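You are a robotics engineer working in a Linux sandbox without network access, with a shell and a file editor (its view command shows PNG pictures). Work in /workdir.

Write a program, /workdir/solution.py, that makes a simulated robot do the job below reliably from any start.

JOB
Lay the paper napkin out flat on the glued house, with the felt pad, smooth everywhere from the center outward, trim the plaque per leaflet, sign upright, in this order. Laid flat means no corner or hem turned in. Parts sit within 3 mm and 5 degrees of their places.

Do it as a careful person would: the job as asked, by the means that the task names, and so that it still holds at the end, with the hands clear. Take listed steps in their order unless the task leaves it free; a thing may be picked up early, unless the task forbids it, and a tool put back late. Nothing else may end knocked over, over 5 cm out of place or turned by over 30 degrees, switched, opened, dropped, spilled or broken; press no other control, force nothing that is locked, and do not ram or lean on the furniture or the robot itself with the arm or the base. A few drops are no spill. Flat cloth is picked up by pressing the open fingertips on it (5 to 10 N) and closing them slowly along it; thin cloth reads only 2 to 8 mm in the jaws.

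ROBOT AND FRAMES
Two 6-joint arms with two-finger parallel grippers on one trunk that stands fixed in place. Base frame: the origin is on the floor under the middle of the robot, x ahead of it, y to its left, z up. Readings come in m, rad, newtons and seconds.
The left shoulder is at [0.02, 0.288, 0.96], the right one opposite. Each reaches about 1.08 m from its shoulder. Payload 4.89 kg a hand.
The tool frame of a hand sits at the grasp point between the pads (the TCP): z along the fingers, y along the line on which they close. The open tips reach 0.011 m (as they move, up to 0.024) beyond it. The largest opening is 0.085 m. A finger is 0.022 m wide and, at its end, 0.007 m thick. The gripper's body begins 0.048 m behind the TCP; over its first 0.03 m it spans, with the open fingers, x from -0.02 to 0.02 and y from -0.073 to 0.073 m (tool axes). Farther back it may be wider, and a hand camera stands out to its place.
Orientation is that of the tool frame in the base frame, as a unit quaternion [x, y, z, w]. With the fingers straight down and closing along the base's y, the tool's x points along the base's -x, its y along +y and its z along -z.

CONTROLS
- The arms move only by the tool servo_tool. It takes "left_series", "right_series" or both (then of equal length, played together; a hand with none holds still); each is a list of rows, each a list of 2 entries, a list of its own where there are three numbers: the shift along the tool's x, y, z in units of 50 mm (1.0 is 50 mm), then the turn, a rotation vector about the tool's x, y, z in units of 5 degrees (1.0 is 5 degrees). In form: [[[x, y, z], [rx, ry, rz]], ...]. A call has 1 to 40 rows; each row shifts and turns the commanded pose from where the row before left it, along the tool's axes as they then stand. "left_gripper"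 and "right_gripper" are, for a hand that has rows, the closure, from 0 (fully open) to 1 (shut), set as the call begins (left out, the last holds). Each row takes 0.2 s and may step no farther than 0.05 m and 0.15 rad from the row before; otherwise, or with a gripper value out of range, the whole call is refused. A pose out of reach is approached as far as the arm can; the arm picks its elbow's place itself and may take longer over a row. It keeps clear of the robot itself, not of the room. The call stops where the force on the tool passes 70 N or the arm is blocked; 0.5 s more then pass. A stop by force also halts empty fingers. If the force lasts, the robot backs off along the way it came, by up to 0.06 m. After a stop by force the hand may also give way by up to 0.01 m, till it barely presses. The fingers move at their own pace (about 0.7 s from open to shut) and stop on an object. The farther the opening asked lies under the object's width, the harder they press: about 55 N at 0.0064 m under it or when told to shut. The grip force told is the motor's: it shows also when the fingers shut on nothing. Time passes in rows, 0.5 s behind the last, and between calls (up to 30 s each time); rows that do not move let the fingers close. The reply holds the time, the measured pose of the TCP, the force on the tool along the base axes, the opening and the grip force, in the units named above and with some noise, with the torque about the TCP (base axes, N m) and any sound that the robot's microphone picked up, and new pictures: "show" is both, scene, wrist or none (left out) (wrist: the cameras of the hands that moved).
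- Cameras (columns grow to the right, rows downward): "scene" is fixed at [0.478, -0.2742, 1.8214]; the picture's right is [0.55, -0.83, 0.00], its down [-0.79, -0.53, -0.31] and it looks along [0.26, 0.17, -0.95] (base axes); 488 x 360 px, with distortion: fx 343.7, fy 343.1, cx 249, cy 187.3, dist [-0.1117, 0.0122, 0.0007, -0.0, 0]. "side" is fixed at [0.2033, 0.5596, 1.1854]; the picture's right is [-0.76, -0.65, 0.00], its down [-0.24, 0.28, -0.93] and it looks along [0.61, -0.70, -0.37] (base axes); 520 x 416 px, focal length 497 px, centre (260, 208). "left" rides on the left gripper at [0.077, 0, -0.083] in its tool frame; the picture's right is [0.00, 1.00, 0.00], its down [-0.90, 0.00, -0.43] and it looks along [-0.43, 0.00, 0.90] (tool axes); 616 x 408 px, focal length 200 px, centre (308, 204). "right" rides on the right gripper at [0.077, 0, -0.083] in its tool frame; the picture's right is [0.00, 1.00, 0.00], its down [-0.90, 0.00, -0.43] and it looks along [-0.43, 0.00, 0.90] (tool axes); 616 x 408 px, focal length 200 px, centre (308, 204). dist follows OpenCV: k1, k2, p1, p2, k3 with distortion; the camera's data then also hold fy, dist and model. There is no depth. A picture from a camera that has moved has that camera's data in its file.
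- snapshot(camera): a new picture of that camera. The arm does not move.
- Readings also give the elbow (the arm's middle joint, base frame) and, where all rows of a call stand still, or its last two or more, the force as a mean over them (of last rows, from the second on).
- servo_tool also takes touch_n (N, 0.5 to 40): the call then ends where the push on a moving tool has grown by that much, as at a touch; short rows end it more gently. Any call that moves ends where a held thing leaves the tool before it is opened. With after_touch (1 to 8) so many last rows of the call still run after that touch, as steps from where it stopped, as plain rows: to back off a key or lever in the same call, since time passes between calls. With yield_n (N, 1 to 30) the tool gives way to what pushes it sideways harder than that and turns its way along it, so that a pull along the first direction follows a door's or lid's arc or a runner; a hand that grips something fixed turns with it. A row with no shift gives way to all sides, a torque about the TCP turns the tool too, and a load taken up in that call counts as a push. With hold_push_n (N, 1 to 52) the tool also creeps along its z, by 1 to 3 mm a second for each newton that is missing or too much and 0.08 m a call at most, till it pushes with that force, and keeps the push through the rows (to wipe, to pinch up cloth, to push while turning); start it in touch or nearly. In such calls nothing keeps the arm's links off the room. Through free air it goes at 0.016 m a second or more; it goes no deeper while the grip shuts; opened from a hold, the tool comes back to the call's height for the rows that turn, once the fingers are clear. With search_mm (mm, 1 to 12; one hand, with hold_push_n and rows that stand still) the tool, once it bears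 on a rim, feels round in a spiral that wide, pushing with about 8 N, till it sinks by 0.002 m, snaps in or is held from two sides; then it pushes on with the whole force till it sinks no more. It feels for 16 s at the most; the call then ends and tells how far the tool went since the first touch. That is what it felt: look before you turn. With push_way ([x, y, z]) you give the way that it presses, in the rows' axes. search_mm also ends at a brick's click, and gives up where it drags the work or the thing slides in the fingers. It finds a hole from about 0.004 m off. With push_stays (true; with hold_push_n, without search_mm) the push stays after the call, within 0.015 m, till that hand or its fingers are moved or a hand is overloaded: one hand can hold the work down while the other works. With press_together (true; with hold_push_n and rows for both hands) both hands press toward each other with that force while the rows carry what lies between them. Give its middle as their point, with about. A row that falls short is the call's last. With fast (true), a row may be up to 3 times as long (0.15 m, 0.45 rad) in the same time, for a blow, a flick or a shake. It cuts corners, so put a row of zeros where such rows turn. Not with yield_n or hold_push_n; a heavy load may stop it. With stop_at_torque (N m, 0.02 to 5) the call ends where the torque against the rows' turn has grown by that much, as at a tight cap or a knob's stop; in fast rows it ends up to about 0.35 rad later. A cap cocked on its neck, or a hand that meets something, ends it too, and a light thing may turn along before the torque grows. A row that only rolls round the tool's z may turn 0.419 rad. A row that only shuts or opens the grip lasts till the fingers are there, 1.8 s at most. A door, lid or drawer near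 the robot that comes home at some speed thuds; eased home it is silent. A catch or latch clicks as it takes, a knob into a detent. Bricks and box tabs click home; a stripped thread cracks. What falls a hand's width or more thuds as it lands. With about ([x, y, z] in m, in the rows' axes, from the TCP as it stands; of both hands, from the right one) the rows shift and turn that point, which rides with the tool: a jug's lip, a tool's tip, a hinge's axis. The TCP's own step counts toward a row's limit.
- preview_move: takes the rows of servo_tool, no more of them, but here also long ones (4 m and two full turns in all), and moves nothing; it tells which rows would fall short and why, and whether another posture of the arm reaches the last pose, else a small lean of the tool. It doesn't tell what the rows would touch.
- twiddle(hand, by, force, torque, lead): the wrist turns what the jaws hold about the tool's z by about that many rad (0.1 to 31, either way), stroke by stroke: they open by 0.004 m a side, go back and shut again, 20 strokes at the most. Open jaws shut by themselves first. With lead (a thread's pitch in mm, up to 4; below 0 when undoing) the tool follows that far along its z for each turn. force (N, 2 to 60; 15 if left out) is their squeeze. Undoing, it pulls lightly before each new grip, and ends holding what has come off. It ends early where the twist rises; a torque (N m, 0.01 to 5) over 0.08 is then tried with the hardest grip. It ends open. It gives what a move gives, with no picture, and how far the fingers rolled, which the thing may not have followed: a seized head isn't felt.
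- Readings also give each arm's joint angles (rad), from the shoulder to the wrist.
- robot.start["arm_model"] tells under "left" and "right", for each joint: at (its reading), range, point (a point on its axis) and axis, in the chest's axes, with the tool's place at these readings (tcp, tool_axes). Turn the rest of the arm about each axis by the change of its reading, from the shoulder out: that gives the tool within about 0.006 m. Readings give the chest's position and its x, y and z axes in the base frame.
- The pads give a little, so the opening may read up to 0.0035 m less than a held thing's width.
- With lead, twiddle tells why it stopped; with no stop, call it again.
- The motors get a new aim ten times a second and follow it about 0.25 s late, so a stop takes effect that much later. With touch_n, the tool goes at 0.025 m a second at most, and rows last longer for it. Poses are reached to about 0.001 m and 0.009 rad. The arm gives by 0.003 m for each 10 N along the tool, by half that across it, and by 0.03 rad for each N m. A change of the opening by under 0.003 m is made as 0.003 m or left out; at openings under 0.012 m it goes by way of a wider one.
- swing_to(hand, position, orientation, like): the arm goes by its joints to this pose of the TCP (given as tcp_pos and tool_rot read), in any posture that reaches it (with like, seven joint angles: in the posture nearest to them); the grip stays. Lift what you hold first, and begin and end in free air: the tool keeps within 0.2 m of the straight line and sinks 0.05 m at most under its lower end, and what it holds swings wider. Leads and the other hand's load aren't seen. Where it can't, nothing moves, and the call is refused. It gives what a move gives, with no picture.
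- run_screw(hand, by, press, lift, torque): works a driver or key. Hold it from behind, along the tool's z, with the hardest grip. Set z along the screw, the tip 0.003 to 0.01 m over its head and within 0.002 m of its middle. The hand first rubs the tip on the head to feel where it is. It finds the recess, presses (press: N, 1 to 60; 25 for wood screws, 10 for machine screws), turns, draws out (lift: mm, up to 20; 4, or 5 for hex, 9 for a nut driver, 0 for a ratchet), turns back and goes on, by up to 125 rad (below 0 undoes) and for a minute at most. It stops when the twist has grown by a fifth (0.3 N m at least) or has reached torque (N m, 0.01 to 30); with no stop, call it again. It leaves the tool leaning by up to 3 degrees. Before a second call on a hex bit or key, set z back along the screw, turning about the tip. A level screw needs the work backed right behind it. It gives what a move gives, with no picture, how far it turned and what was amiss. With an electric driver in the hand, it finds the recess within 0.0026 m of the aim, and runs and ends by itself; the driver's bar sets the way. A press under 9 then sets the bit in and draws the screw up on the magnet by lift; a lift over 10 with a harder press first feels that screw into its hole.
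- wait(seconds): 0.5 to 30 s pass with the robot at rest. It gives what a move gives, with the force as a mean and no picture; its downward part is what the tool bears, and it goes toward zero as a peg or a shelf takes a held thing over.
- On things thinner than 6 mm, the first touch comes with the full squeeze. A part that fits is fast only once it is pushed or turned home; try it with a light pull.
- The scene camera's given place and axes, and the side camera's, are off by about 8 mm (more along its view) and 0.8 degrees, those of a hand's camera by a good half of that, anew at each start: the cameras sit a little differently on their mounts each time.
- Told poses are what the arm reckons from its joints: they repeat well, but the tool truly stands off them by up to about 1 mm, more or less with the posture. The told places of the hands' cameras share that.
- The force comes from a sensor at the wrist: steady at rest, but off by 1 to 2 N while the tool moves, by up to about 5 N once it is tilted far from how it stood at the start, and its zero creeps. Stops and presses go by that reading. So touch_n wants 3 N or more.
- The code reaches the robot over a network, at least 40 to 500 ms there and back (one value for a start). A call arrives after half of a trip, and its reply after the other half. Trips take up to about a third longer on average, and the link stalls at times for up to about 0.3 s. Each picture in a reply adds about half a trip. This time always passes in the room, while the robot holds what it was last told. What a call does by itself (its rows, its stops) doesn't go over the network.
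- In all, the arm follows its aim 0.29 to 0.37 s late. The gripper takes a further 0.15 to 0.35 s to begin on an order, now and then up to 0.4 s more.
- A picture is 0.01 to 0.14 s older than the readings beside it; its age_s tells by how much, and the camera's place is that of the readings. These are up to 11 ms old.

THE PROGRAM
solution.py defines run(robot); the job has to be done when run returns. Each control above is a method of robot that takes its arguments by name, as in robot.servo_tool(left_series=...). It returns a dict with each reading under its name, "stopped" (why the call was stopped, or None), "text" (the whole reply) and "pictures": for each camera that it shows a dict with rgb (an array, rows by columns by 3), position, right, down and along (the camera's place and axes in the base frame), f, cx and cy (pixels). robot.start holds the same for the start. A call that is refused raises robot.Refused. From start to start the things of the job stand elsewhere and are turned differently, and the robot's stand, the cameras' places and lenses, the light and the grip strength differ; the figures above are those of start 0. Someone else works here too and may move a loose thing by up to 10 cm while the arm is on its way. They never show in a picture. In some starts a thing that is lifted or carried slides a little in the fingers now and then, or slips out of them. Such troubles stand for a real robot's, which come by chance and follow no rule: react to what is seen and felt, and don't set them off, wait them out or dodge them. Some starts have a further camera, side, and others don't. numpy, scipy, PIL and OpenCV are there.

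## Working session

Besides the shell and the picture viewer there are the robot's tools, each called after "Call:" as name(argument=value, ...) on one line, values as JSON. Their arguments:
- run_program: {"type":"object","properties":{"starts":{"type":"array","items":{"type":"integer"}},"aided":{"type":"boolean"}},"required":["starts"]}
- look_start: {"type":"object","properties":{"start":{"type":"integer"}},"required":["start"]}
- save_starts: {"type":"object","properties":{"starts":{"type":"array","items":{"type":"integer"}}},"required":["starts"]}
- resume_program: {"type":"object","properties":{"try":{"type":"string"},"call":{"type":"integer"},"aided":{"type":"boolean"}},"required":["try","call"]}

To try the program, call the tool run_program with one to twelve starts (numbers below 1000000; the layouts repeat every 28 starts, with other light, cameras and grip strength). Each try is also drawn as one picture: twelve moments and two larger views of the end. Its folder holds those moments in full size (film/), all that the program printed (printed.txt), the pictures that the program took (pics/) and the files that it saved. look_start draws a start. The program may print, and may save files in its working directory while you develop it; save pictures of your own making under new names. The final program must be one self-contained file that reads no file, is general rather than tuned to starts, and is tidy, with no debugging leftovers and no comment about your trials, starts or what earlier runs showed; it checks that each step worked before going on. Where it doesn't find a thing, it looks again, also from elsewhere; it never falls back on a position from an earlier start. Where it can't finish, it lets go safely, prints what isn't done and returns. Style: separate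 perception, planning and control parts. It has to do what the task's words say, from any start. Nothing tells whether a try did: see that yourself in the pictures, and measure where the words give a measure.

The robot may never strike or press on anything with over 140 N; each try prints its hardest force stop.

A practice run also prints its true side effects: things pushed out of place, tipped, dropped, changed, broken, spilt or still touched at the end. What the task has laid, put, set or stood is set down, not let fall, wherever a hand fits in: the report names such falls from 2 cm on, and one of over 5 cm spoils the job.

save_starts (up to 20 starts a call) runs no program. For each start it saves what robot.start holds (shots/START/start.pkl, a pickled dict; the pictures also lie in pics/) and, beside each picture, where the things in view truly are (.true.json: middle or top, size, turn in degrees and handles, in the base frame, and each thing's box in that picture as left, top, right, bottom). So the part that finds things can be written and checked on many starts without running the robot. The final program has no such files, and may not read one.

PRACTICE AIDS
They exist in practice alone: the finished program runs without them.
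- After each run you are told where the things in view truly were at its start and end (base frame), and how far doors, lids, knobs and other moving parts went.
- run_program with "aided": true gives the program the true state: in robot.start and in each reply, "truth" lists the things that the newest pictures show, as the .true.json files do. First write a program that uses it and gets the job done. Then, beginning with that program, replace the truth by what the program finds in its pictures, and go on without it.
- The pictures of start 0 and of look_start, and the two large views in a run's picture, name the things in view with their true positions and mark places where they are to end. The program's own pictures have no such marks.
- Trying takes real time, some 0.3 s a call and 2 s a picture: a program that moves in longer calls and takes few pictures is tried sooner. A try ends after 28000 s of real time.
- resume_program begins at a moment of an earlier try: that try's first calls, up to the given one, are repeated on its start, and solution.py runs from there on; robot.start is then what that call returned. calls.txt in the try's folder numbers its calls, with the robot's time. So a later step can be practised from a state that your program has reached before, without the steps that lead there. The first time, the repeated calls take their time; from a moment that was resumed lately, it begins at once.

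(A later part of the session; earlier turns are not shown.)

```bash
cd /workdir && cat src/d_kin.py src/e_plan.py
```

```text
# ======================================================================================
# Planning
# ======================================================================================

class Kinematics:
    """One arm in closed form: a waist, two long links in a plane, and a three-joint wrist."""

    def __init__(self, model, chest):
        points = np.array(model["point"]) + chest
        axes = np.array(model["axis"])
        tool = pose_of(np.array(model["tcp"]) + chest, np.array(model["tool_axes"]).T)
        self.shoulder = np.array([*points[0, :2], points[1, 2]])
        self.links = [np.linalg.norm(np.cross(points[j] - points[i], axes[1]))
                      for i, j in ((1, 3), (3, 4))]
        self.sideways = (points[6] - self.shoulder) @ axes[1]
        self.wrist_link = abs((points[6] - points[5]) @ axes[5])
        self.tool_length = (tool[:3, 3] - points[5]) @ tool[:3, 2]
        self.roll_limit = np.degrees(model["range"][6][1])

    def _wrist(self, position, pointing):
        """The wrist's centre, the axis of the long links' joints, and the axis between them."""
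        centre = position - self.tool_length * pointing
        x, y = centre[:2] - self.shoulder[:2]
        waist = np.arctan2(y, x) - np.arcsin(np.clip(self.sideways / np.hypot(x, y), -1, 1))
        hinge = np.array([-np.sin(waist), np.cos(waist), 0.0])
        return centre, hinge, unit(np.cross(pointing, hinge))

    def joints(self, pose):
        """The centres of the three wrist joints, from the tool inward."""
        centre, hinge, ahead = self._wrist(pose[:3, 3], pose[:3, 2])
        middle = centre - self.wrist_link * ahead
        return np.array([centre, middle, middle - self.sideways * hinge])

    def spare_reach(self, pose):
        return sum(self.links) - np.linalg.norm(self.joints(pose)[2] - self.shoulder)

    def roll(self, pose):
        """The last joint's angle from the middle of its range."""
        ahead = self._wrist(pose[:3, 3], pose[:3, 2])[2]
        return np.degrees(np.arctan2(ahead @ pose[:3, 1], -ahead @ pose[:3, 0]))

    def reaches(self, pose, spare=12 * MM):
        return self.spare_reach(pose) > spare and abs(self.roll(pose)) < self.roll_limit - 5

    def between(self, start, end, share):
        """A pose on the straight way from start to end that keeps the last joint in its range."""
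        position = start[:3, 3] + share * (end[:3, 3] - start[:3, 3])
        pointing = unit(start[:3, 2] + share * (end[:3, 2] - start[:3, 2]))
        roll = self.roll(start) + share * (self.roll(end) - self.roll(start))
        ahead = self._wrist(position, pointing)[2]
        x = -turned(np.radians(roll) * pointing) @ ahead
        return pose_of(position, np.column_stack([x, np.cross(pointing, x), pointing]))


@dataclass(eq=False)
class Thing:
    """A loose thing, where it was last seen, and where it was first picked up."""
    shape: Shape
    pose: np.ndarray
    origin: np.ndarray = None
    upset: bool = False  # it has fallen, and may lie in any way

    @property
    def rest(self):
        """The one of its shape's rests that it lies nearest to."""
        return max(self.shape.rests, key=lambda rest: rest[2, :3] @ self.pose[2, :3])

    @property
    def toppled(self):
        return tilt_of(self.rest) > 45


@dataclass
class Bench:
    """What is known to be on the table."""
    plaque: dict          # its pose, as each hand has measured it
    loose: list
    clutter: np.ndarray   # points on top of other things
    inland: np.ndarray    # points of the table well away from its edges and from those things
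    fitted: list = field(default_factory=list)  # the places that are filled
    drawn: np.ndarray = field(default_factory=lambda: np.zeros(2))  # how far the plaque has gone

    @property
    def assembly(self):
        """The plaque and what has been put on it, as (shape, place on the plaque)."""
        return [(BOARD, np.eye(4)), (HOUSE, np.eye(4)), *((place.shape, place.pose) for place in self.fitted)]

    def move_plaque(self, side, pose):
        """Takes over a hand's new measurement of the plaque for both hands."""
        self.drawn = self.drawn + (pose - self.plaque[side])[:2, 3]
        motion = pose @ inverse(self.plaque[side])
        self.plaque = {hand: motion @ old for hand, old in self.plaque.items()}

    def things(self, shape):
        return [thing for thing in self.loose if thing.shape is shape]

    def solids(self, side="left", but=None):
        """The plaque's pieces and then the loose things, as (shape, pose)."""
        return ([(shape, self.plaque[side] @ place) for shape, place in self.assembly]
                + [(thing.shape, thing.pose) for thing in self.loose if thing is not but])

    def tops(self, side="left", but=None):
        return np.vstack([transform(pose, shape.top) for shape, pose in self.solids(side, but)])

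    def floor_at(self, point):
        """The height of the table, the board or the house, whichever is uppermost at a point."""
        spot = transform(inverse(self.plaque["left"]), [point])[:, :2]
        return TABLE + max(shape.height * (outline_distance(shape.outline, spot)[0] < 0)
                           for shape in (BOARD, HOUSE))


LEANS = (0, -8, 8, -16, 16, -24, 24, -32, -40)
HOVER = 40 * MM
RELEASE = 7 * MM    # by which the fingers open to let go
PASSING = 120 * MM  # the height at which a thing goes from hand to hand
STANDOFF = 90 * MM  # from which a hand comes to it there
MAX_DRAW = 43 * MM  # the plaque is moved no farther than this
SPREAD = 68 * MM  # of the fingers that hold the napkin down
SWIVEL = 50 * MM  # and of those that turn it on the table
GATHER = 19 * MM  # the width of napkin that a pinch gathers
TWIST = 4         # by which the napkin turns as it is gathered
HANG = 160 * MM   # the height at which it hangs free
DRAG = polygon((-114, 120), (-114, 105), (-29, 18), (-4, 8))  # the pinch's way: along, above
PARKED = {"left": pose_of((0.48, 0.50, 1.10), hand_down(0)),
          "right": pose_of((0.48, -0.44, 1.10), hand_down(0))}


def gaps(boxes, pose, points, within=30 * MM):
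    """How far the points that are near lie outside boxes given in the axes of a pose."""
    local = transform(inverse(pose), points)
    low, high = boxes[:, 0].min(0) - within, boxes[:, 1].max(0) + within
    local = local[((local > low) & (local < high)).all(1)]
    outside = np.maximum(boxes[:, None, 0] - local, local - boxes[:, None, 1])
    apart = np.linalg.norm(np.maximum(outside, 0), axis=2) + np.minimum(outside.max(2), 0)
    return np.append(apart.min(0), within)


def on_fingertips(spot, yaw, lean, opening):
    """The pose of a hand whose fingertips stand on a spot, on their lower edge if it leans."""
    axes = hand_down(yaw, lean)
    return pose_of(spot - axes @ [11 * MM * np.sign(lean), 0, tip_reach(opening)], axes)


def camera_at(position, yaw, lean):
    """The pose of a hand that puts its camera in a position."""
    axes = hand_down(yaw, lean)
    return pose_of(np.array(position) - axes @ CAMERA, axes)


def viewpoint(arm, target, height, yaw=0.0, lean=0.0):
    """A pose in an arm's reach, leaning about as asked, from which its camera looks on a point."""
    for change in sorted(range(-40, 45, 5), key=abs):
        ahead = turned(np.radians(yaw) * UP)[:, 0] * np.tan(np.radians(lean + change + 8))
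        pose = camera_at(target + height * (UP - ahead), yaw, lean + change)
        if arm.reaches(pose):
            return pose
    return None


@dataclass(eq=False)
class Grasp:
    """A hand's hold on a thing."""
    side: str
    thing: Thing
    grip: Grip
    tool: np.ndarray   # the tool's pose in the thing's axes
    width: float       # of the fingers as they hold it
    opening: float     # and as they come and go
    cost: float = 0.0
    up: np.ndarray = field(default_factory=UP.copy)  # in the thing's axes
    light: bool = False  # the pad is held loosely and borne on at its rim, so that the felt lies flat

    def over(self, pose, height):
        """The pose of the hand on its way down to the thing in a pose."""
        return pose @ pose_of(height * self.up) @ self.tool


@dataclass
class Aim:
    """Somewhere to bring a thing."""
    pose: np.ndarray
    hands: tuple = HANDS
    cost: float = 0.0
    light: bool = False  # whether it takes a light grasp


def aims_at(shape, pose, **options):
    return [Aim(pose @ turn, **options) for turn in shape.turns]


def grasps_of(thing, side, rest=np.eye(4)):
    """The ways in which a hand may take a thing in a rest. Upright ones that see well cost least."""
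    shape = thing.shape
    if tilt_of(rest) < 45:
        flips = (0, 180) if shape.symmetry % 2 else (0,)
        ways = [*itertools.product(GRIPS[shape], flips, LEANS, shape.turns),
                *((RIM_GRIP, 0, 0, turn) for turn in shape.turns if shape is PAD)]
    else:
        length = np.ptp(transform(rest, shape.corners)[:, 0]) / MM
        width = (shape.height - shape.base) / MM
        grips = [Grip(share * length, 0, 0, width, 3) for share in (-0.3, -0.15, 0, 0.15, 0.3)]
        ways = itertools.product(grips, (0, 180), LEANS, [inverse(rest)])
    for grip, flip, lean, frame in ways:
        width = grip.width * MM
        tool = on_fingertips(grip.tips * MM * UP, grip.yaw + flip, lean, width)
        middle = transform(tool, (tip_reach(width) - 8 * MM) * UP)
        tool = frame @ shifted(tool, (np.array([grip.x, grip.y, 0]) * MM - middle) * (1 - UP))
        cost = grip.cost + (lean / 20) ** 2 + (lean > 0) * lean / 25 + abs(lean) / 40
        for play, extra in ((20 * MM, 0.0), (11 * MM, 0.5)):
            yield Grasp(side, thing, grip, tool, width, min(width + play, 84 * MM), cost + extra,
                        frame[:3, 2], light=grip is RIM_GRIP)


@lru_cache(maxsize=None)
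def hand_skin(opening):
    return np.vstack([box_points(box, 9 * MM) for box in hand_boxes(opening)])


def hands_apart(first, second):
    """Whether two hands on one thing keep clear of each other, also as they come and go."""
    if distance(backed(first.tool, 0.1), backed(second.tool, 0.1)) < 0.14:
        return False
    boxes, skin = hand_boxes(second.opening), hand_skin(first.width + RELEASE)
    return all(gaps(boxes, inverse(backed(first.tool, a)) @ backed(second.tool, b), skin, 6 * MM).min() > 5 * MM
               for a, b in ((0, 0), (0, 20 * MM), (20 * MM, 0), (0, 45 * MM), (45 * MM, 0)))


class Planner:
    """Chooses grasps, stopovers and routes that are in reach and keep the hands clear."""

    def __init__(self, bench, kinematics):
        self.bench, self.kinematics = bench, kinematics

    def strain(self, grasp, pose, tops):
        """The cost of holding the thing in a pose and of coming down to it; a tight way costs much."""
        arm, boxes, tool = self.kinematics[grasp.side], hand_boxes(grasp.opening), pose @ grasp.tool
        if not arm.reaches(raised(tool, HOVER), 1 * MM):
            return np.inf
        if (level_distance(tool, PARKED[other_hand(grasp.side)]) < 0.22
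                or transform(tool, hand_skin(grasp.opening))[:, 2].min() < TABLE - 3 * MM):
            return np.inf
        tips = transform(tool, np.array([[-11 * MM, 0, 0], [11 * MM, 0, 0]]) + tip_reach(grasp.width) * UP)
        tops = tops[tops[:, 2] > tips[:, 2].min() - 1.5 * MM]
        crowding = 0.0
        for height in (0, 12 * MM, 25 * MM):
            known, other = (gaps(boxes, grasp.over(pose, height), points)
                            for points in (tops, self.bench.clutter))
            if known.min() < -1 * MM:
                return np.inf
            crowding = max(crowding, (ramp(known, 8 * MM, 0) ** 2).sum() / 12 + 8 * (known.min() < 1.5 * MM)
                           + (ramp(other, 12 * MM, 0) ** 2).sum() / 4)
        stretched = not grasp.light and arm.spare_reach(raised(tool, HOVER)) < 9 * MM
        return crowding + 8 * stretched + np.interp(abs(arm.roll(tool)), [0, 150, 170], [0, 0.1, 1.1])

    def best_aim(self, grasp, aims, tops=None):
        """The cost and the aim that suit a grasp best."""
        tops = self.bench.tops(grasp.side, grasp.thing) if tops is None else tops
        options = [(aim.cost + self.strain(grasp, aim.pose, tops), aim) for aim in aims
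                   if grasp.side in aim.hands and (grasp.light or not aim.light)]
        return min(options, key=lambda option: option[0], default=(np.inf, None))

    def transfer(self, thing, aims, limit=np.inf):
        """The cost of the cheapest way to an aim in one grasp, and that grasp if there is one."""
        best = (limit, None)
        for side in HANDS if aims else ():
            tops = self.bench.tops(side, thing)
            for grasp in sorted(grasps_of(thing, side), key=lambda grasp: grasp.cost):
                if grasp.cost >= best[0]:
                    break
                cost = grasp.cost + self.strain(grasp, thing.pose, tops)
                if cost < best[0]:
                    cost += self.best_aim(grasp, aims, tops)[0]
                if cost < best[0]:
                    best = (cost, grasp)
        return best

    def free_spots(self, thing, count=3):
        """Roomy spots on the table that are near to both arms."""
        spots = self.bench.inland[::7]
        taken = cKDTree(np.vstack([self.bench.tops(but=thing), self.bench.clutter])[:, :2])
        room = taken.query(spots)[0] - thing.shape.radius
        remoteness = np.max([np.linalg.norm(spots - arm.shoulder[:2], axis=1)
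                             for arm in self.kinematics.values()], axis=0)
        costs = (3 * ramp(room, 35 * MM, 0) + 9 * (room < 8 * MM)
                 + 10 * np.maximum(remoteness - 0.85, 0))
        for _ in range(count):
            spot = spots[costs.argmin()]
            yield spot
            costs[np.linalg.norm(spots - spot, axis=1) < 0.1] = np.inf

    def resting_places(self, thing):
        """Aims on free parts of the table, turned in every way."""
        return [Aim(upright(*spot, TABLE, yaw))
                for spot in self.free_spots(thing) for yaw in range(0, 360, 45)]

    def stopovers(self, thing, aims):
        """Aims on the table from which the thing can be brought on to one of the given aims."""
        found, stood = [], thing.pose
        for place in self.resting_places(thing):
            thing.pose = place.pose
            cost, grasp = self.transfer(thing, aims, limit=12.0)
            if grasp:
                found.append(replace(place, cost=cost))
        thing.pose = stood
        return found

    def handover(self, thing):
        """For a toppled thing: the grasp that lifts it, the other hand's, and its pose as it is passed."""
        pairs, spots = [], list(self.free_spots(thing))
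        for side in HANDS:
            tops = self.bench.tops(side, thing)
            seconds = list(grasps_of(thing, other_hand(side)))[::2]
            for first in grasps_of(thing, side, thing.rest):
                cost = first.cost + self.strain(first, thing.pose, tops)
                pairs += [(cost + second.cost, first, second) for second in seconds
                          if cost < np.inf and not second.light]
        for _, first, second in sorted(pairs, key=lambda pair: pair[0]):
            if hands_apart(first, second):
                for spot in spots:
                    pose = self.meeting(first, second, spot)
                    if pose is not None:
                        return first, second, pose
        raise Trouble(f"there is no way to stand the {thing.shape.name} up")

    def meeting(self, first, second, spot):
        """The thing's pose above a spot with both hands on it, each leaning to its own side, or None."""
        left, right = (grasp.tool for grasp in sorted((first, second), key=lambda grasp: grasp.side))
        across, up = unit(right[:3, 2] - left[:3, 2]), -unit(right[:3, 2] + left[:3, 2])
        axes = np.array([np.cross(across, up), across, up])
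        pose = pose_of(np.append(spot, TABLE + PASSING) - axes @ (left + right)[:3, 3] / 2, axes)
        points = np.vstack([self.bench.tops(but=first.thing), self.bench.clutter])
        for grasp, length in itertools.product((first, second), (0, STANDOFF)):
            tool = backed(pose @ grasp.tool, length)
            if (not self.kinematics[grasp.side].reaches(tool)
                    or gaps(hand_boxes(grasp.opening), tool, points).min() < 10 * MM):
                return None
        return pose

    def route(self, side, start, goal, opening, grasp=None):
        """Poses that lead up, across and down, no higher than is needed to keep clear."""
        arm = self.kinematics[side]
        points = np.vstack([self.bench.tops(side, grasp and grasp.thing), self.bench.clutter])
        bodies = [(hand_boxes(opening), np.eye(4))]
        if grasp:
            corners = grasp.thing.shape.corners
            load = np.array([[corners.min(0) * (1 - UP), corners.max(0) + 0.1 * UP]])
            bodies.append((load, inverse(grasp.tool)))
        count = int(distance(start, goal) / 0.012 + abs(arm.roll(goal) - arm.roll(start)) / 8) + 2
        best = (-np.inf, [goal])
        for height in min(start[2, 3], goal[2, 3]) + np.arange(0, 0.2, 0.015):
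            up, over = (raised(end, max(height - end[2, 3], 0)) for end in (start, goal))
            if min(arm.spare_reach(up), arm.spare_reach(over)) < -4 * MM:
                break
            gap = min(gaps(boxes, arm.between(up, over, share) @ place, points).min()
                      for share in np.linspace(0, 1, count) for boxes, place in bodies)
            if gap > best[0] + 1 * MM:
                best = (gap, [up, over, goal])
            if gap > 12 * MM:
                break
        return best[1]

    def way_in(self, place):
        """A pose on the plaque just beside a place that keeps a part off its neighbours as it comes down."""
        rims = np.vstack([transform(pose, other.top) for other, pose in self.bench.assembly[1:]])
        rims = transform(inverse(place.pose), rims)[:, :2]
        rims = rims[outline_distance(place.shape.outline, rims) < 12 * MM]

        def room(shift):
            apart = outline_distance(place.shape.outline, rims - shift @ place.pose[:2, :2])
            return np.append(apart, 7 * MM).min() - 0.2 * np.linalg.norm(shift)
        return upright(*max(Area.around(np.zeros(2), 4 * MM, 2 * MM).spots, key=room)) @ place.pose

    def plaque_shift(self):
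        """The least shift of the plaque that lets upright hands smooth all of the house, or None."""
        plan = Smoothing(self.bench, self.kinematics)
        shifts = Area((-0.06, -0.06), (0, 0.06), 2 * MM).spots
        lengths, spare = np.linalg.norm(shifts, axis=1), np.inf
        for side, arm in self.kinematics.items():
            for spot in (plan.CENTRE, *plan.rim(side)):
                out = (plan.pad_at(side, spot)[:3, 3] - arm.shoulder)[:2]
                nearer = np.linalg.norm(out) - np.linalg.norm(out + shifts, axis=1)
                spare = np.minimum(spare, plan.spare_reach(side, spot) + nearer)
        others = np.vstack([self.bench.clutter, *(transform(thing.pose, thing.shape.top)
                                                  for thing in self.bench.loose)])
        rim = transform(self.bench.plaque["left"], along_outline(BOARD.outline, 3 * MM) @ np.eye(2, 3))
        room = cKDTree(others[:, :2]).query(rim[:, :2] + shifts[:, None], distance_upper_bound=0.03)[0].min(1)
        stay = lengths.argmin()
        costs = lengths + 20 * np.maximum(6 * MM - spare, 0) + 0.4 * np.maximum(22 * MM - room, 0)
        barred = ((room < min(9 * MM, room[stay]))
                  | (np.linalg.norm(shifts + self.bench.drawn, axis=1) > MAX_DRAW))
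        best = np.where(barred, np.inf, costs).argmin()
        if spare[stay] > 1 * MM or barred[best] or spare[best] < spare[stay] + 3 * MM:
            return None
        return np.append(shifts[best], 0)

    def pull(self, shift):
        """A hand, and its pose where its shut fingers meet the far side of the house for a shift."""
        away, boxes = -unit(shift), hand_boxes(0)
        for lean, side in itertools.product(range(0, 44, 4), HANDS):
            plaque = self.bench.plaque[side]
            house = transform(plaque, HOUSE.top)
            pose = on_fingertips(plaque[:3, 3] + (BOARD_TOP + PEG_HEIGHT + 3 * MM) * UP,
                                 heading(away), lean, 0)
            while gaps(boxes, pose, house).min() < 0:
                pose = shifted(pose, away * MM)
            if self.kinematics[side].reaches(shifted(pose, 12 * MM * away + HOVER * UP), 4 * MM):
                return side, pose
        raise Trouble("the plaque is out of reach")

    def swivel(self, napkin):
        """A hand, and its poses that slide the napkin to where there is room and turn it as the house is."""
        for _, way in sorted(self.turning_ways(napkin), key=lambda option: option[0]):
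            for side, yaw in itertools.product(HANDS, (90, -90, 0, 180)):
                arm = self.kinematics[side]
                poses = [pose @ on_fingertips(np.zeros(3), yaw, 0, SWIVEL) for pose in way]
                if (all(arm.reaches(raised(pose, HOVER)) for pose in poses)
                        and abs(np.diff([arm.roll(pose) for pose in poses])).max() < 100):
                    note("swivel", side, yaw, [(pose - way[0])[:2, 3] / MM for pose in way[1:3]], "cost %.0f" % (_ / MM))
                    return side, poses
        raise Trouble("the napkin is out of reach")

    def turning_ways(self, napkin):
        """Ways for the napkin's centre, two slides and a turn each, with their costs."""
        start = napkin.pose @ upright(*Smoothing.CENTRE)
        turn = yaw_of(inverse(start) @ self.bench.plaque["left"])
        rim = at_height(along_outline(GABLE, 12 * MM) - Smoothing.CENTRE, 0)
        others = cKDTree(np.vstack([self.bench.tops(but=napkin), self.bench.clutter])[:, :2])
        inland = cKDTree(self.bench.inland)

        def brushing(steps):
            points = np.vstack([transform(start @ upright(x, y, 0, yaw), rim) for x, y, yaw in steps])[:, :2]
            room = np.minimum(others.query(points, distance_upper_bound=0.02)[0], 0.06 - inland.query(points)[0])
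            return 0.02 * (ramp(room, 11 * MM, 0) ** 2).sum()

        for x, y in Area.around(np.zeros(2), 132 * MM, 12 * MM).spots:
            end = np.array([x, y, 0])
            slides = [(np.linalg.norm([via, end - via], axis=1).sum()
                       + brushing([*np.linspace(0, via, 7)[1:], *np.linspace(via, end, 7)[1:]]), via)
                      for via in (end * (1, 0, 0), end * (0, 1, 0), end / 2)]
            cost, via = min(slides, key=lambda slide: slide[0])
            for angle in (turn, turn - 360 * np.sign(turn)):
                steps = np.linspace(end, (x, y, angle), 25)
                yield (cost + brushing(steps) + 0.4 * MM * abs(angle),
                       [start @ upright(x, y, 0, yaw) for x, y, yaw in ((0, 0, 0), via, *steps[::6])])

    def pinch(self, napkin):
        """The grasp for the napkin, and the poses of the hand that draw it onto the house."""
        tips, options = tip_reach(GATHER) * UP, []
        for side, skew, lean in itertools.product(HANDS, (0, -8, 8, 180), range(-24, 25, 2)):
            tool = upright(0, PINCH.y * MM) @ pose_of(tips, hand_down(PINCH.yaw + skew))
            axes = hand_down(PINCH.yaw + skew - TWIST, lean)
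            hand = pose_of(11 * MM * abs(axes[2, 0]) * UP - axes @ tips, axes)
            way = [self.bench.plaque[side] @ upright(2 * MM, (PINCH.y - 1) * MM + y, HOUSE_TOP + z) @ hand
                   for y, z in DRAG]
            arm = self.kinematics[side]
            if (arm.reaches(napkin.pose @ tool, 6 * MM) and arm.reaches(way[-1], 6 * MM)
                    and arm.reaches(way[0], -np.inf)):
                cost = abs(lean) + (side == "right") + 20 * bool(skew)
                options.append((Grasp(side, napkin, PINCH, tool, PINCH.width * MM, GATHER, cost), way))
        if not options:
            raise Trouble("the napkin or the house is out of reach")
        grasp, way = min(options, key=lambda option: option[0].cost)
        lifted = raised(napkin.pose @ grasp.tool, TABLE + HANG - napkin.pose[2, 3])
        return grasp, [self.within_reach(grasp.side, pose, tips) for pose in (lifted, *way)]

    def within_reach(self, side, pose, pivot):
        """The pose, leaning away from the shoulder about a point of the tool as far as need be."""
        arm, pivot = self.kinematics[side], transform(pose, pivot)
        for lean in range(40):
            swing = leaning(pivot - arm.shoulder, lean)
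            leant = pose_of(pivot - swing @ pivot, swing) @ pose
            if arm.spare_reach(leant) > 6 * MM:
                break
        return leant


class Smoothing:
    """Where the pad goes on the house. Each hand rubs the half on its side while the other holds."""
    CENTRE = np.array([0, -12]) * MM
    RIM = mirrored((43, -71), (43, 18), (0, 66))  # as far as the middle of the pad goes

    def __init__(self, bench, kinematics):
        self.bench, self.kinematics = bench, kinematics
        self.yaw = 90 * round(-yaw_of(bench.plaque["left"]) / 90)

    def toward(self, side):
        """The direction on the house that points to the side of a hand."""
        return upright(yaw=self.yaw)[:2, 1] * (1 if side == "left" else -1)

    def pad_at(self, side, spot):
        return self.bench.plaque[side] @ upright(*spot, HOUSE_TOP + NAPKIN.height, self.yaw)

    def spare_reach(self, side, spot):
        tool = on_fingertips(RIM_GRIP.tips * MM * UP, RIM_GRIP.yaw, 0, RIM_GRIP.width * MM)
        return self.kinematics[side].spare_reach(self.pad_at(side, spot) @ tool)

    def dabs(self, side):
        """A hand's spots in rings round the centre that pat the napkin down, the innermost first.

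        The left hand goes first and takes all that it reaches.
        """
        ends = along_outline(self.RIM, 50 * MM) - self.CENTRE
        spots = self.CENTRE + sorted([0 * ends[0], *0.5 * ends, *0.92 * ends], key=np.linalg.norm)
        return [self.in_reach(side, spot) for spot in spots
                if (side == "left") == (self.spare_reach("left", spot) > min(1 * MM, self.spare_reach("right", spot)))]

    def rim(self, side):
        """A hand's share of the rim, the spots that lie straight away from the holder first."""
        outward, ends = self.toward(side), []
        for end in along_outline(self.RIM, 30 * MM):
            aside = (end - self.CENTRE) @ outward
            nearer = self.spare_reach(side, end) > self.spare_reach(other_hand(side), end)
            if aside > 10 * MM or (aside >= -10 * MM and nearer):
                ends.append(end + max(6 * MM - aside, 0) * outward)
        return sorted(ends, key=lambda end: -unit(end - self.CENTRE) @ outward)

    def strokes(self, side):
        """The ends of a hand's strokes from the centre."""
        return [self.in_reach(side, end) for end in self.rim(side)]

    def in_reach(self, side, spot):
        """The spot, or the first on the way from it to the centre that a hand reaches."""
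        way = np.linspace(spot, self.CENTRE, 60)
        return next((spot for spot in way if self.spare_reach(side, spot) > 1 * MM), self.CENTRE)

    def aims(self, side):
        return aims_at(PAD, self.pad_at(side, self.CENTRE), hands=(side,), light=True)

    def nudging(self, side):
        """The pose of an upright hand with its fingertips spread across the house at its centre."""
        poses = [self.bench.plaque[side] @ on_fingertips(np.append(self.CENTRE, HOUSE_TOP), yaw, 0, SPREAD)
                 for yaw in (90, -90)]
        return min(poses, key=lambda pose: abs(self.kinematics[side].roll(pose)))

    def holding(self, side, centre):
        """The pose and the opening of a hand that lies low on its side, its fingertips on the napkin.

        They stand well inside the napkin's border, as told by where its centre lies.
        """
        outward = self.toward(side)
        along, opening = ((0, -14 * MM), SPREAD) if abs(outward[0]) > 0.5 else ((0, 0), 44 * MM)
        spot = np.append(centre + along + 38 * MM * outward, HOUSE_TOP)
        return self.bench.plaque[side] @ on_fingertips(spot, heading(outward), -62, opening), opening
```

```bash
cd /workdir && cat src/f_arm.py src/g_work.py
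```

```text
# ======================================================================================
# Control
# ======================================================================================

ROW_TIME = 0.2
STILL = [[0, 0, 0], [0, 0, 0]]


class Link:
    """The robot and its newest readings."""

    def __init__(self, robot):
        self.robot = robot
        self.readings = dict(robot.start)

    def servo(self, **arguments):
        try:
            reply = self.robot.servo_tool(**arguments)
        except self.robot.Refused as refusal:
            raise Trouble(f"a move was refused: {refusal}") from refusal
        self.readings.update(reply)
        return reply["stopped"] or ""


class Arm:
    """Moves one hand and takes pictures with its camera."""

    def __init__(self, link, side):
        start = link.robot.start
        self.link, self.side = link, side
        self.kinematics = Kinematics(start["arm_model"][side], np.array(start["chest position"]))
        self.eye = Eye(inverse(self.pose) @ camera_pose(start["pictures"][side]))
        self.grasp = None

    def reading(self, name):
        return self.link.readings[f"{self.side}_{name}"]

    @property
    def pose(self):
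        rotation = Rotation.from_quat(self.reading("tool_rot")).as_matrix()
        return pose_of(self.reading("tcp_pos"), rotation)

    @property
    def opening(self):
        return self.reading("width")

    @property
    def squeeze(self):
        return self.reading("finger_force")

    @property
    def holds(self):
        """Whether the fingers still press on something as wide as what they took."""
        width = self.grasp.width
        if self.grasp.light:
            return self.squeeze > 0.8 or self.opening > width - 0.25 * MM
        return max(width - 6 * MM, 0.8 * MM) < self.opening < width + 6 * MM

    @property
    def holds_lightly(self):
        return self.opening < self.grasp.width + 0.8 * MM and self.squeeze < 9

    @property
    def load(self):
        """What is in the hand, as a list of (shape, pose)."""
        return [(self.grasp.thing.shape, self.pose @ inverse(self.grasp.tool))] if self.grasp else []

    def look(self):
        picture = self.link.robot.snapshot(camera=self.side)["pictures"][self.side]
        return View(picture, self.eye, self.opening)

    def rows_to(self, goal, speed, turn=0.14):
        """Rows that lead straight to a pose; none turns by more than so many radians."""
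        start = self.pose
        for count in itertools.count(int(distance(start, goal) / speed / ROW_TIME) + 1):
            poses = [self.kinematics.between(start, goal, k / count) for k in range(1, count + 1)]
            steps = [inverse(a) @ b for a, b in zip([start, *poses], poses)]
            if max(np.linalg.norm(turn_of(step)) for step in steps) < min(turn, 0.06 + 0.6 * speed):
                return [[list(step[:3, 3] / 0.05), list(np.degrees(turn_of(step)) / 5)] for step in steps]

    def play(self, rows, opening=None, **options):
        """Runs the rows and tells whether they ended at a touch."""
        if opening is not None:
            options[self.side + "_gripper"] = float(np.clip(1 - opening / FULL_OPENING, 0, 1))
        for first in range(0, len(rows), 40):
            stopped = self.link.servo(**{self.side + "_series": rows[first:first + 40]}, **options)
            if self.grasp and not self.holds:
                raise Slipped(f"the {self.grasp.thing.shape.name} slipped from the {self.side} hand")
            if "left the tool" in stopped:
                return False
            if stopped and not {"touch_n", "search_mm"} & set(options):
                raise Trouble(f"the {self.side} arm was stopped: {stopped}")
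            if stopped:
                return True
        return False

    def move(self, goal, speed=0.2, opening=None, within=3 * MM):
        """Goes straight to a pose, and corrects what is left of the way if that is too much."""
        for attempt in range(3):
            there = distance(self.pose, goal) < within and angle_between(self.pose, goal) < 500 * within
            if there and (attempt or opening is None):
                return
            self.play(self.rows_to(goal, speed) + [STILL], opening)
        if distance(self.pose, goal) > 10 * MM:
            raise Trouble(f"the {self.side} arm doesn't get where it is sent")

    def rise(self, height, speed=0.08):
        self.move(raised(self.pose, height), speed)

    def set_opening(self, opening):
        """Opens or shuts the fingers; they are told again if they were halted on their way."""
        for _ in range(4):
            self.play([STILL] * 5, opening)
            if not self.link.readings["stopped"]:
                break

    def close_gently(self, width):
        """Shuts the fingers on a thing of that width with about 2 N; tells whether that worked.

        Fingertips that catch on a wider foot are brought a little higher.
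        """
        asked = width - 0.8 * MM
        for _ in range(6):
            self.set_opening(asked)
            note("gentle", "%.2f" % (asked / MM), self.opening, self.squeeze)
            caught = self.opening > width + 0.3 * MM
            if not caught and 1.0 < self.squeeze < 3.2:
                return True
            asked += 0 if caught else 0.08 * MM * np.sign(self.squeeze - 2.0)
            self.set_opening(asked + 6 * MM)
            if caught:
                self.play(self.rows_to(raised(self.pose, 1 * MM), 0.01))
        return False

    def feel_to(self, goal, force, speed=0.01):
        """Goes slowly toward a pose and tells whether something was touched on the way."""
        return self.play(self.rows_to(goal, speed), touch_n=force)

    def press(self, force, seconds, **options):
        """Presses straight down."""
        self.press_along(force, [STILL] * round(seconds / ROW_TIME), **options)

    def press_along(self, force, rows, **options):
        self.play(rows, hold_push_n=force, push_way=list(-self.pose[2, :3]), **options)


SWEEP = (("left", 0.62, 0.42, 8), ("right", 0.62, -0.12, 8), ("right", 0.76, -0.30, -8),
         ("right", 0.62, -0.48, 8), ("left", 0.76, 0.24, -8), ("left", 0.62, 0.06, 8))
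ROUND_VIEWS = ((0.26, 0, 10), (0.20, -90, -5), (0.17, 0, 0), (0.20, 75, 15), (0.24, 170, -15))
AWKWARD = 3.5  # the cost of a grasp from which a stopover is thought of


class Hands:
    """Finds things on the table, takes them and puts them down."""

    def __init__(self, robot):
        link = Link(robot)
        self.arms = {side: Arm(link, side) for side in HANDS}
        self.bench = self.planner = None

    # ---- Getting about

    def travel(self, arm, goal, opening=None, speed=0.2):
        widest = max(arm.opening, opening or 0)
        for pose in self.planner.route(arm.side, arm.pose, goal, widest, arm.grasp):
            upward = level_distance(pose, arm.pose) < 3 * MM
            arm.move(pose, min(speed, 0.1) if upward else speed, None if upward else opening)
        if opening is not None and abs(arm.opening - opening) > 3 * MM:
            arm.set_opening(opening)

    def park(self, side):
        if distance(self.arms[side].pose, PARKED[side]) > 0.02:
            self.travel(self.arms[side], PARKED[side])

    def alone(self, side):
        """The arm of a side, with the other one out of its way."""
        self.park(other_hand(side))
        return self.arms[side]

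    # ---- Looking

    def sweep(self, attempt):
        """Views of the whole table from high above it, from other places at each attempt."""
        views = []
        for side, x, y, lean in SWEEP:
            position = np.array([x, y, 1.13]) + attempt * np.array([-0.02, 0.05 * (-1) ** attempt, 0])
            self.arms[side].move(camera_at(position, 0, lean), opening=FULL_OPENING)
            views.append(self.arms[side].look())
        return views

    def survey(self):
        """Finds the plaque, learns from it how the cameras sit, and then finds everything else."""
        views, plaque = [], None
        kinematics = {side: arm.kinematics for side, arm in self.arms.items()}
        for attempt in range(3):
            views += self.sweep(attempt)
            plaque = plaque or self.measure_plaque(views)
            found = find_things(views, plaque["left"]) if plaque else []
            if len(found) == len(LOOSE):
                known = [(BOARD, plaque["left"]), (HOUSE, plaque["left"]), *found]
                self.bench = Bench(plaque, [Thing(*item) for item in found],
                                   *survey_clutter(views, known, plaque["left"]))
                self.planner = Planner(self.bench, kinematics)
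                note([(t.shape.name[:4], truth_error(t.shape, t.pose)) for t in self.bench.loose])
                return
        raise Trouble(f"{'not all of the kit' if plaque else 'no plaque'} was found")

    def measure_plaque(self, views):
        """The plaque's pose as each hand measures it, or None."""
        own = {side: [view for view in views if view.eye is arm.eye] for side, arm in self.arms.items()}
        for side, arm in self.arms.items():
            arm.eye.wood, arm.eye.error = table_tint(own[side]), np.eye(4)
        for house in sightings(HOUSE, views, WORKTOP, count=2):
            fits = {side: self.calibrate(self.arms[side], house.pose, own[side]) for side in HANDS}
            if all(fit.support > FOUND for fit in fits.values()):
                return {side: fit.pose for side, fit in fits.items()}
        return None

    def calibrate(self, arm, plaque, far_views):
        """Looks at the plaque from all round, and fits both its pose and that of the camera."""
        views, arm.eye.error = [], np.eye(4)
        other = self.arms[other_hand(arm.side)]
        if abs(other.pose[1, 3]) < 0.4:
            other.move(PARKED[other.side])
        for height, yaw, lean in ROUND_VIEWS:
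            yaw *= -1 if arm.side == "left" else 1
            pose = viewpoint(arm.kinematics, plaque[:3, 3] + HOUSE_TOP * UP, height, yaw, lean)
            if pose is not None:
                arm.move(pose)
                views.append(arm.look())
        house, board = (HOUSE, np.eye(4)), (BOARD, np.eye(4))
        fit = fit_pose([house], plaque, views, searches=(16, 8, 4, 2), calibrate=True)
        fit = fit_pose([house, board], fit.pose, views + far_views, searches=(4, 2, 2), calibrate=True)
        note("calib", arm.side, "%.2f" % fit.support, truth_error(HOUSE, fit.pose))
        return fit

    def look_on(self, point, height, side=None, yaw=0.0, lean=0.0):
        """An arm and its view from above a point; the nearer arm unless one is asked for."""
        side = side or HANDS[int(point[1] < 0.04)]
        for side in (side, other_hand(side)):
            pose = viewpoint(self.arms[side].kinematics, point, height, yaw, lean)
            if pose is not None:
                arm = self.alone(side)
                self.travel(arm, pose, None if arm.grasp else FULL_OPENING)
                return arm, arm.look()
        raise Trouble("a spot is out of sight")

    def locate(self, thing, side=None):
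        """Measures from near by where a thing lies, and gives that view. If need be it is sought."""
        shape = thing.shape
        for attempt in range(5):
            expected = thing.pose
            view = self.look_on(expected[:3, 3], 0.20 + 0.02 * attempt, side)[1]
            fit = best_fit(find_again(shape, [view], Area.around(expected[:3, 3], 0.16, 2 * MM),
                                      self.bench.solids(but=thing), 1 if thing.upset else 0.7))
            doubt = thing.upset or fit.support < FOUND or tilt_of(fit.pose) > 1 or fit.pose[2, 3] > TABLE + MM
            if doubt and fit.support > 0.15 and shape is not NAPKIN:
                if self.study(thing, fit.pose):
                    return view
            elif fit.support > FOUND:
                pose = nearest_turned([fit.pose @ turn for turn in shape.turns], expected)
                thing.pose = read_marking(shape, pose, view)
                if distance(thing.pose, expected) < 40 * MM:
                    return view
                continue
            self.search(thing, attempt)
            side = None
        raise Trouble(f"the {shape.name} was not found")

    def study(self, thing, guess):
        """Looks from three sides on a thing that may lie in any way; tells whether it was made out."""
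        middle = transform(guess, thing.shape.corners.mean(0))
        views = [self.look_on(middle, 0.19, None, yaw, lean)[1] for yaw, lean in ((-70, 20), (70, 20), (0, 0))]
        fit = find_upset(thing.shape, views, Area.around(middle, 0.1, 2 * MM), self.bench.solids(but=thing))
        if fit.support < FOUND:
            return False
        thing.pose = fit.pose
        if thing.toppled:
            view = self.look_on(middle, 0.16, None, (heading(fit.pose[:2, 2]) + 90) % 180 - 90, 30)[1]
            thing.pose = tell_underside(thing.shape, fit.pose, view)
        else:
            thing.pose = read_marking(thing.shape, fit.pose, views[-1])
        return True

    def search(self, thing, attempt):
        """Looks all over the table for a thing that isn't where it was thought to be."""
        for side in HANDS:
            self.park(side)
        fit = best_fit(find_again(thing.shape, self.sweep(attempt % 3), WORKTOP, self.bench.solids()))
        if fit.support > 0.3:
            thing.pose = fit.pose

    def still_there(self, arm, thing):
        """Whether the hand's camera shows the thing where it was. If so, it is measured anew."""
        view = arm.look()
        fit = fit_pose([(thing.shape, np.eye(4))], thing.pose, [view], searches=(10, 5, 2, 2))
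        note("there", thing.shape.name, "%.2f" % fit.support, brief(inverse(thing.pose) @ fit.pose), truth_error(thing.shape, fit.pose))
        if fit.support < FOUND or distance(fit.pose, thing.pose) > 6 * MM:
            return False
        thing.pose = read_marking(DISC, fit.pose, view) if thing.shape is DISC else fit.pose
        return True

    def follow_plaque(self, side=None, height=0.21, spot=(0, 0)):
        """Measures the plaque anew from above a spot of it, for it slides easily. Gives pose and view."""
        for higher in (0, 0.03, -0.02, 0.06):
            top = transform(self.bench.plaque["left"], (*spot, HOUSE_TOP))
            arm, view = self.look_on(top, height + higher, side)
            expected = self.bench.plaque[arm.side]
            fit = find_plaque(self.bench.assembly, expected, view, arm.load)
            note("follow", arm.side, "%.2f" % fit.support, brief(inverse(expected) @ fit.pose), truth_error(HOUSE, fit.pose), napkin_truth())
            if fit.support > FOUND:
                self.bench.move_plaque(arm.side, fit.pose)
                if distance(fit.pose, expected) < 50 * MM:
                    return fit.pose, view
        raise Trouble("the plaque was lost from sight")

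    def hover(self, arm, place_of):
        """Brings the thing in hand above the plaque, and measures both anew.

        `place_of` gives the hand's pose there from what is known of them.
        """
        for _ in range(3):
            self.travel(arm, raised(place_of(), HOVER), speed=0.12)
            view, plaque = arm.look(), self.bench.plaque[arm.side]
            self.check_hold(arm, view)
            fit = fit_pose(self.bench.assembly, plaque, [view], searches=(8, 4, 2, 2), blockers=arm.load)
            note("near", "%.2f" % fit.support, brief(inverse(plaque) @ fit.pose))
            if fit.support > 0.3 and distance(fit.pose, plaque) < 4 * MM:
                return
            if distance(self.follow_plaque(arm.side)[0], plaque) < 2 * MM:
                break
        self.travel(arm, raised(place_of(), HOVER), speed=0.12)
        self.check_hold(arm)

    # ---- Taking and putting down

    def persist(self, step, *arguments):
        """Does a step, and takes it up again when a thing slips."""
        for _ in range(5):
            try:
                return step(*arguments)
            except Slipped as mishap:
                print(f"{mishap}; trying again")
                note("SLIP", mishap)
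                self.mind_losses()
        raise Trouble("things keep slipping")

    def mind_losses(self):
        """Notes where a thing has fallen from a hand, and brings that hand clear of it."""
        for arm in self.arms.values():
            if arm.grasp and not arm.holds:
                thing, pose = arm.grasp.thing, arm.load[0][1]
                thing.pose = upright(*pose[:2, 3], self.bench.floor_at(pose[:3, 3]), yaw_of(pose))
                thing.upset = True
                self.let_go(arm, arm.grasp)

    def fetch(self, thing, aims):
        """The arm that has a thing in a grasp that suits one of the aims, after stopovers if need be."""
        for _ in range(7):
            for arm in self.arms.values():
                if arm.grasp and self.planner.best_aim(arm.grasp, aims)[0] < AWKWARD:
                    return arm
                if arm.grasp:
                    self.set_down(arm, self.planner.stopovers(thing, aims))
            grasp = self.planner.transfer(thing, aims)[1]
            self.locate(thing, grasp and grasp.side)
            if thing.toppled:
                self.stand_up(thing)
                continue
            cost, direct = self.planner.transfer(thing, aims)
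            stopovers = self.planner.stopovers(thing, aims) if cost > AWKWARD else []
            grasp = self.planner.transfer(thing, stopovers, limit=cost - 2.5)[1] or direct
            if not grasp:
                raise Trouble(f"there is no way to take the {thing.shape.name}")
            note("fetch", thing.shape.name, grasp.side, grasp.grip, "lean %.0f cost %.1f" % (np.degrees(np.arcsin(-grasp.tool[2, 0])), cost), "" if grasp is direct else "via")
            if self.take(grasp) and grasp is direct:
                return self.arms[grasp.side]
        raise Trouble(f"the {thing.shape.name} could not be taken")

    def take(self, grasp):
        """Takes a thing and lifts it a little. False if it has moved or wasn't caught."""
        arm, thing = self.alone(grasp.side), grasp.thing
        above = thing.shape.height - grasp.grip.tips * MM + 12 * MM
        self.travel(arm, grasp.over(thing.pose, above), grasp.opening, 0.15)
        if self.still_there(arm, thing):
            arm.move(grasp.over(thing.pose, above - 6 * MM), 0.03)
            arm.feel_to(thing.pose @ grasp.tool, 6, 0.025)
            down = distance(arm.pose, thing.pose @ grasp.tool) < 4 * MM
            if down and self.still_there(arm, thing) and self.grip(arm, grasp):
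                if thing.origin is None:
                    thing.origin = thing.pose
                arm.rise(15 * MM, 0.05)
                self.check_hold(arm)
                return True
        self.let_go(arm, grasp)
        return False

    def stand_up(self, thing):
        """Lifts a toppled thing and passes it to the other hand, which can set it down upright."""
        first, second, pose = self.planner.handover(thing)
        giver, taker, lay = self.arms[first.side], self.arms[second.side], thing.pose
        note("pass", first.side, first.grip, second.grip, pose[:3, 3] / MM)
        if not self.take(first):
            return
        self.travel(giver, pose @ first.tool, speed=0.1)
        goal = giver.load[0][1] @ second.tool
        self.travel(taker, backed(goal, STANDOFF), second.opening, 0.15)
        taker.move(backed(goal, 35 * MM), 0.05)
        if not taker.feel_to(goal, 6, 0.025):
            taker.set_opening(0)
        taker.grasp = second
        note("passed", taker.opening, feel(taker, goal), giver.opening)
        keeper, spare = (taker, giver) if taker.holds else (giver, taker)
        width, spare.grasp = spare.grasp.width, None
        spare.set_opening(width + RELEASE)
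        spare.move(backed(spare.pose, STANDOFF), 0.05)
        self.park(spare.side)
        self.set_down(keeper, self.planner.resting_places(thing) if keeper is taker else [Aim(lay)])

    def grip(self, arm, grasp):
        """Shuts the fingers. In a light grasp they then have to come to rest on the pad's rim."""
        if not grasp.light:
            arm.set_opening(0)
        elif arm.close_gently(grasp.width):
            grasp.width = arm.opening
            arm.press(3, 1.6)
        else:
            return False
        note("grip", arm.opening, arm.squeeze, feel(arm, grasp.thing.pose @ grasp.tool))
        grasp.tool = inverse(grasp.thing.pose) @ arm.pose
        arm.grasp = grasp
        return arm.holds and (arm.holds_lightly or not grasp.light)

    def check_hold(self, arm, view=None):
        """Measures how the thing sits in the fingers, from a new view unless one is given."""
        view, grasp = view or arm.look(), arm.grasp
        alike = [(shape, pose) for shape, pose in self.bench.solids(arm.side, but=grasp.thing)
                 if shape is grasp.thing.shape]
        fit = fit_held(grasp.thing.shape, view.tool @ inverse(grasp.tool), view, alike)
        note("  true", truth_error(grasp.thing.shape, fit.pose))
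        if fit.support > FOUND:
            grasp.tool = inverse(fit.pose) @ view.tool

    def let_go(self, arm, grasp):
        arm.grasp = None
        arm.set_opening(min(grasp.opening, max(arm.opening, grasp.width) + RELEASE))
        arm.rise(HOVER)

    def set_down(self, arm, aims):
        """Sets the thing in hand on the table, at the aim that suits its grasp best."""
        grasp = arm.grasp
        cost, aim = self.planner.best_aim(grasp, aims)
        if cost == np.inf:
            raise Trouble(f"there is nowhere to put the {grasp.thing.shape.name}")
        self.travel(arm, raised(aim.pose @ grasp.tool, 15 * MM), speed=0.12)
        self.check_hold(arm)
        arm.move(raised(aim.pose @ grasp.tool, 6 * MM), 0.04)
        arm.feel_to(raised(aim.pose @ grasp.tool, -10 * MM), 4)
        grasp.thing.pose, grasp.thing.upset = aim.pose, tilt_of(aim.pose) > 1
        self.let_go(arm, grasp)

    def withdraw(self):
        """Lowers whatever is still held till it rests, lets it go, and brings both hands clear."""
        for arm in self.arms.values() if self.planner else ():
            grasp = arm.grasp
            with suppress(Trouble):
                if grasp and grasp.thing.shape is not NAPKIN:
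                    self.set_down(arm, self.planner.resting_places(grasp.thing))
            with suppress(Trouble):
                if arm.grasp:
                    arm.grasp = None
                    arm.feel_to(raised(arm.pose, TABLE - arm.pose[2, 3]), 4, 0.025)
                    self.let_go(arm, grasp)
            with suppress(Trouble):
                self.park(arm.side)
```

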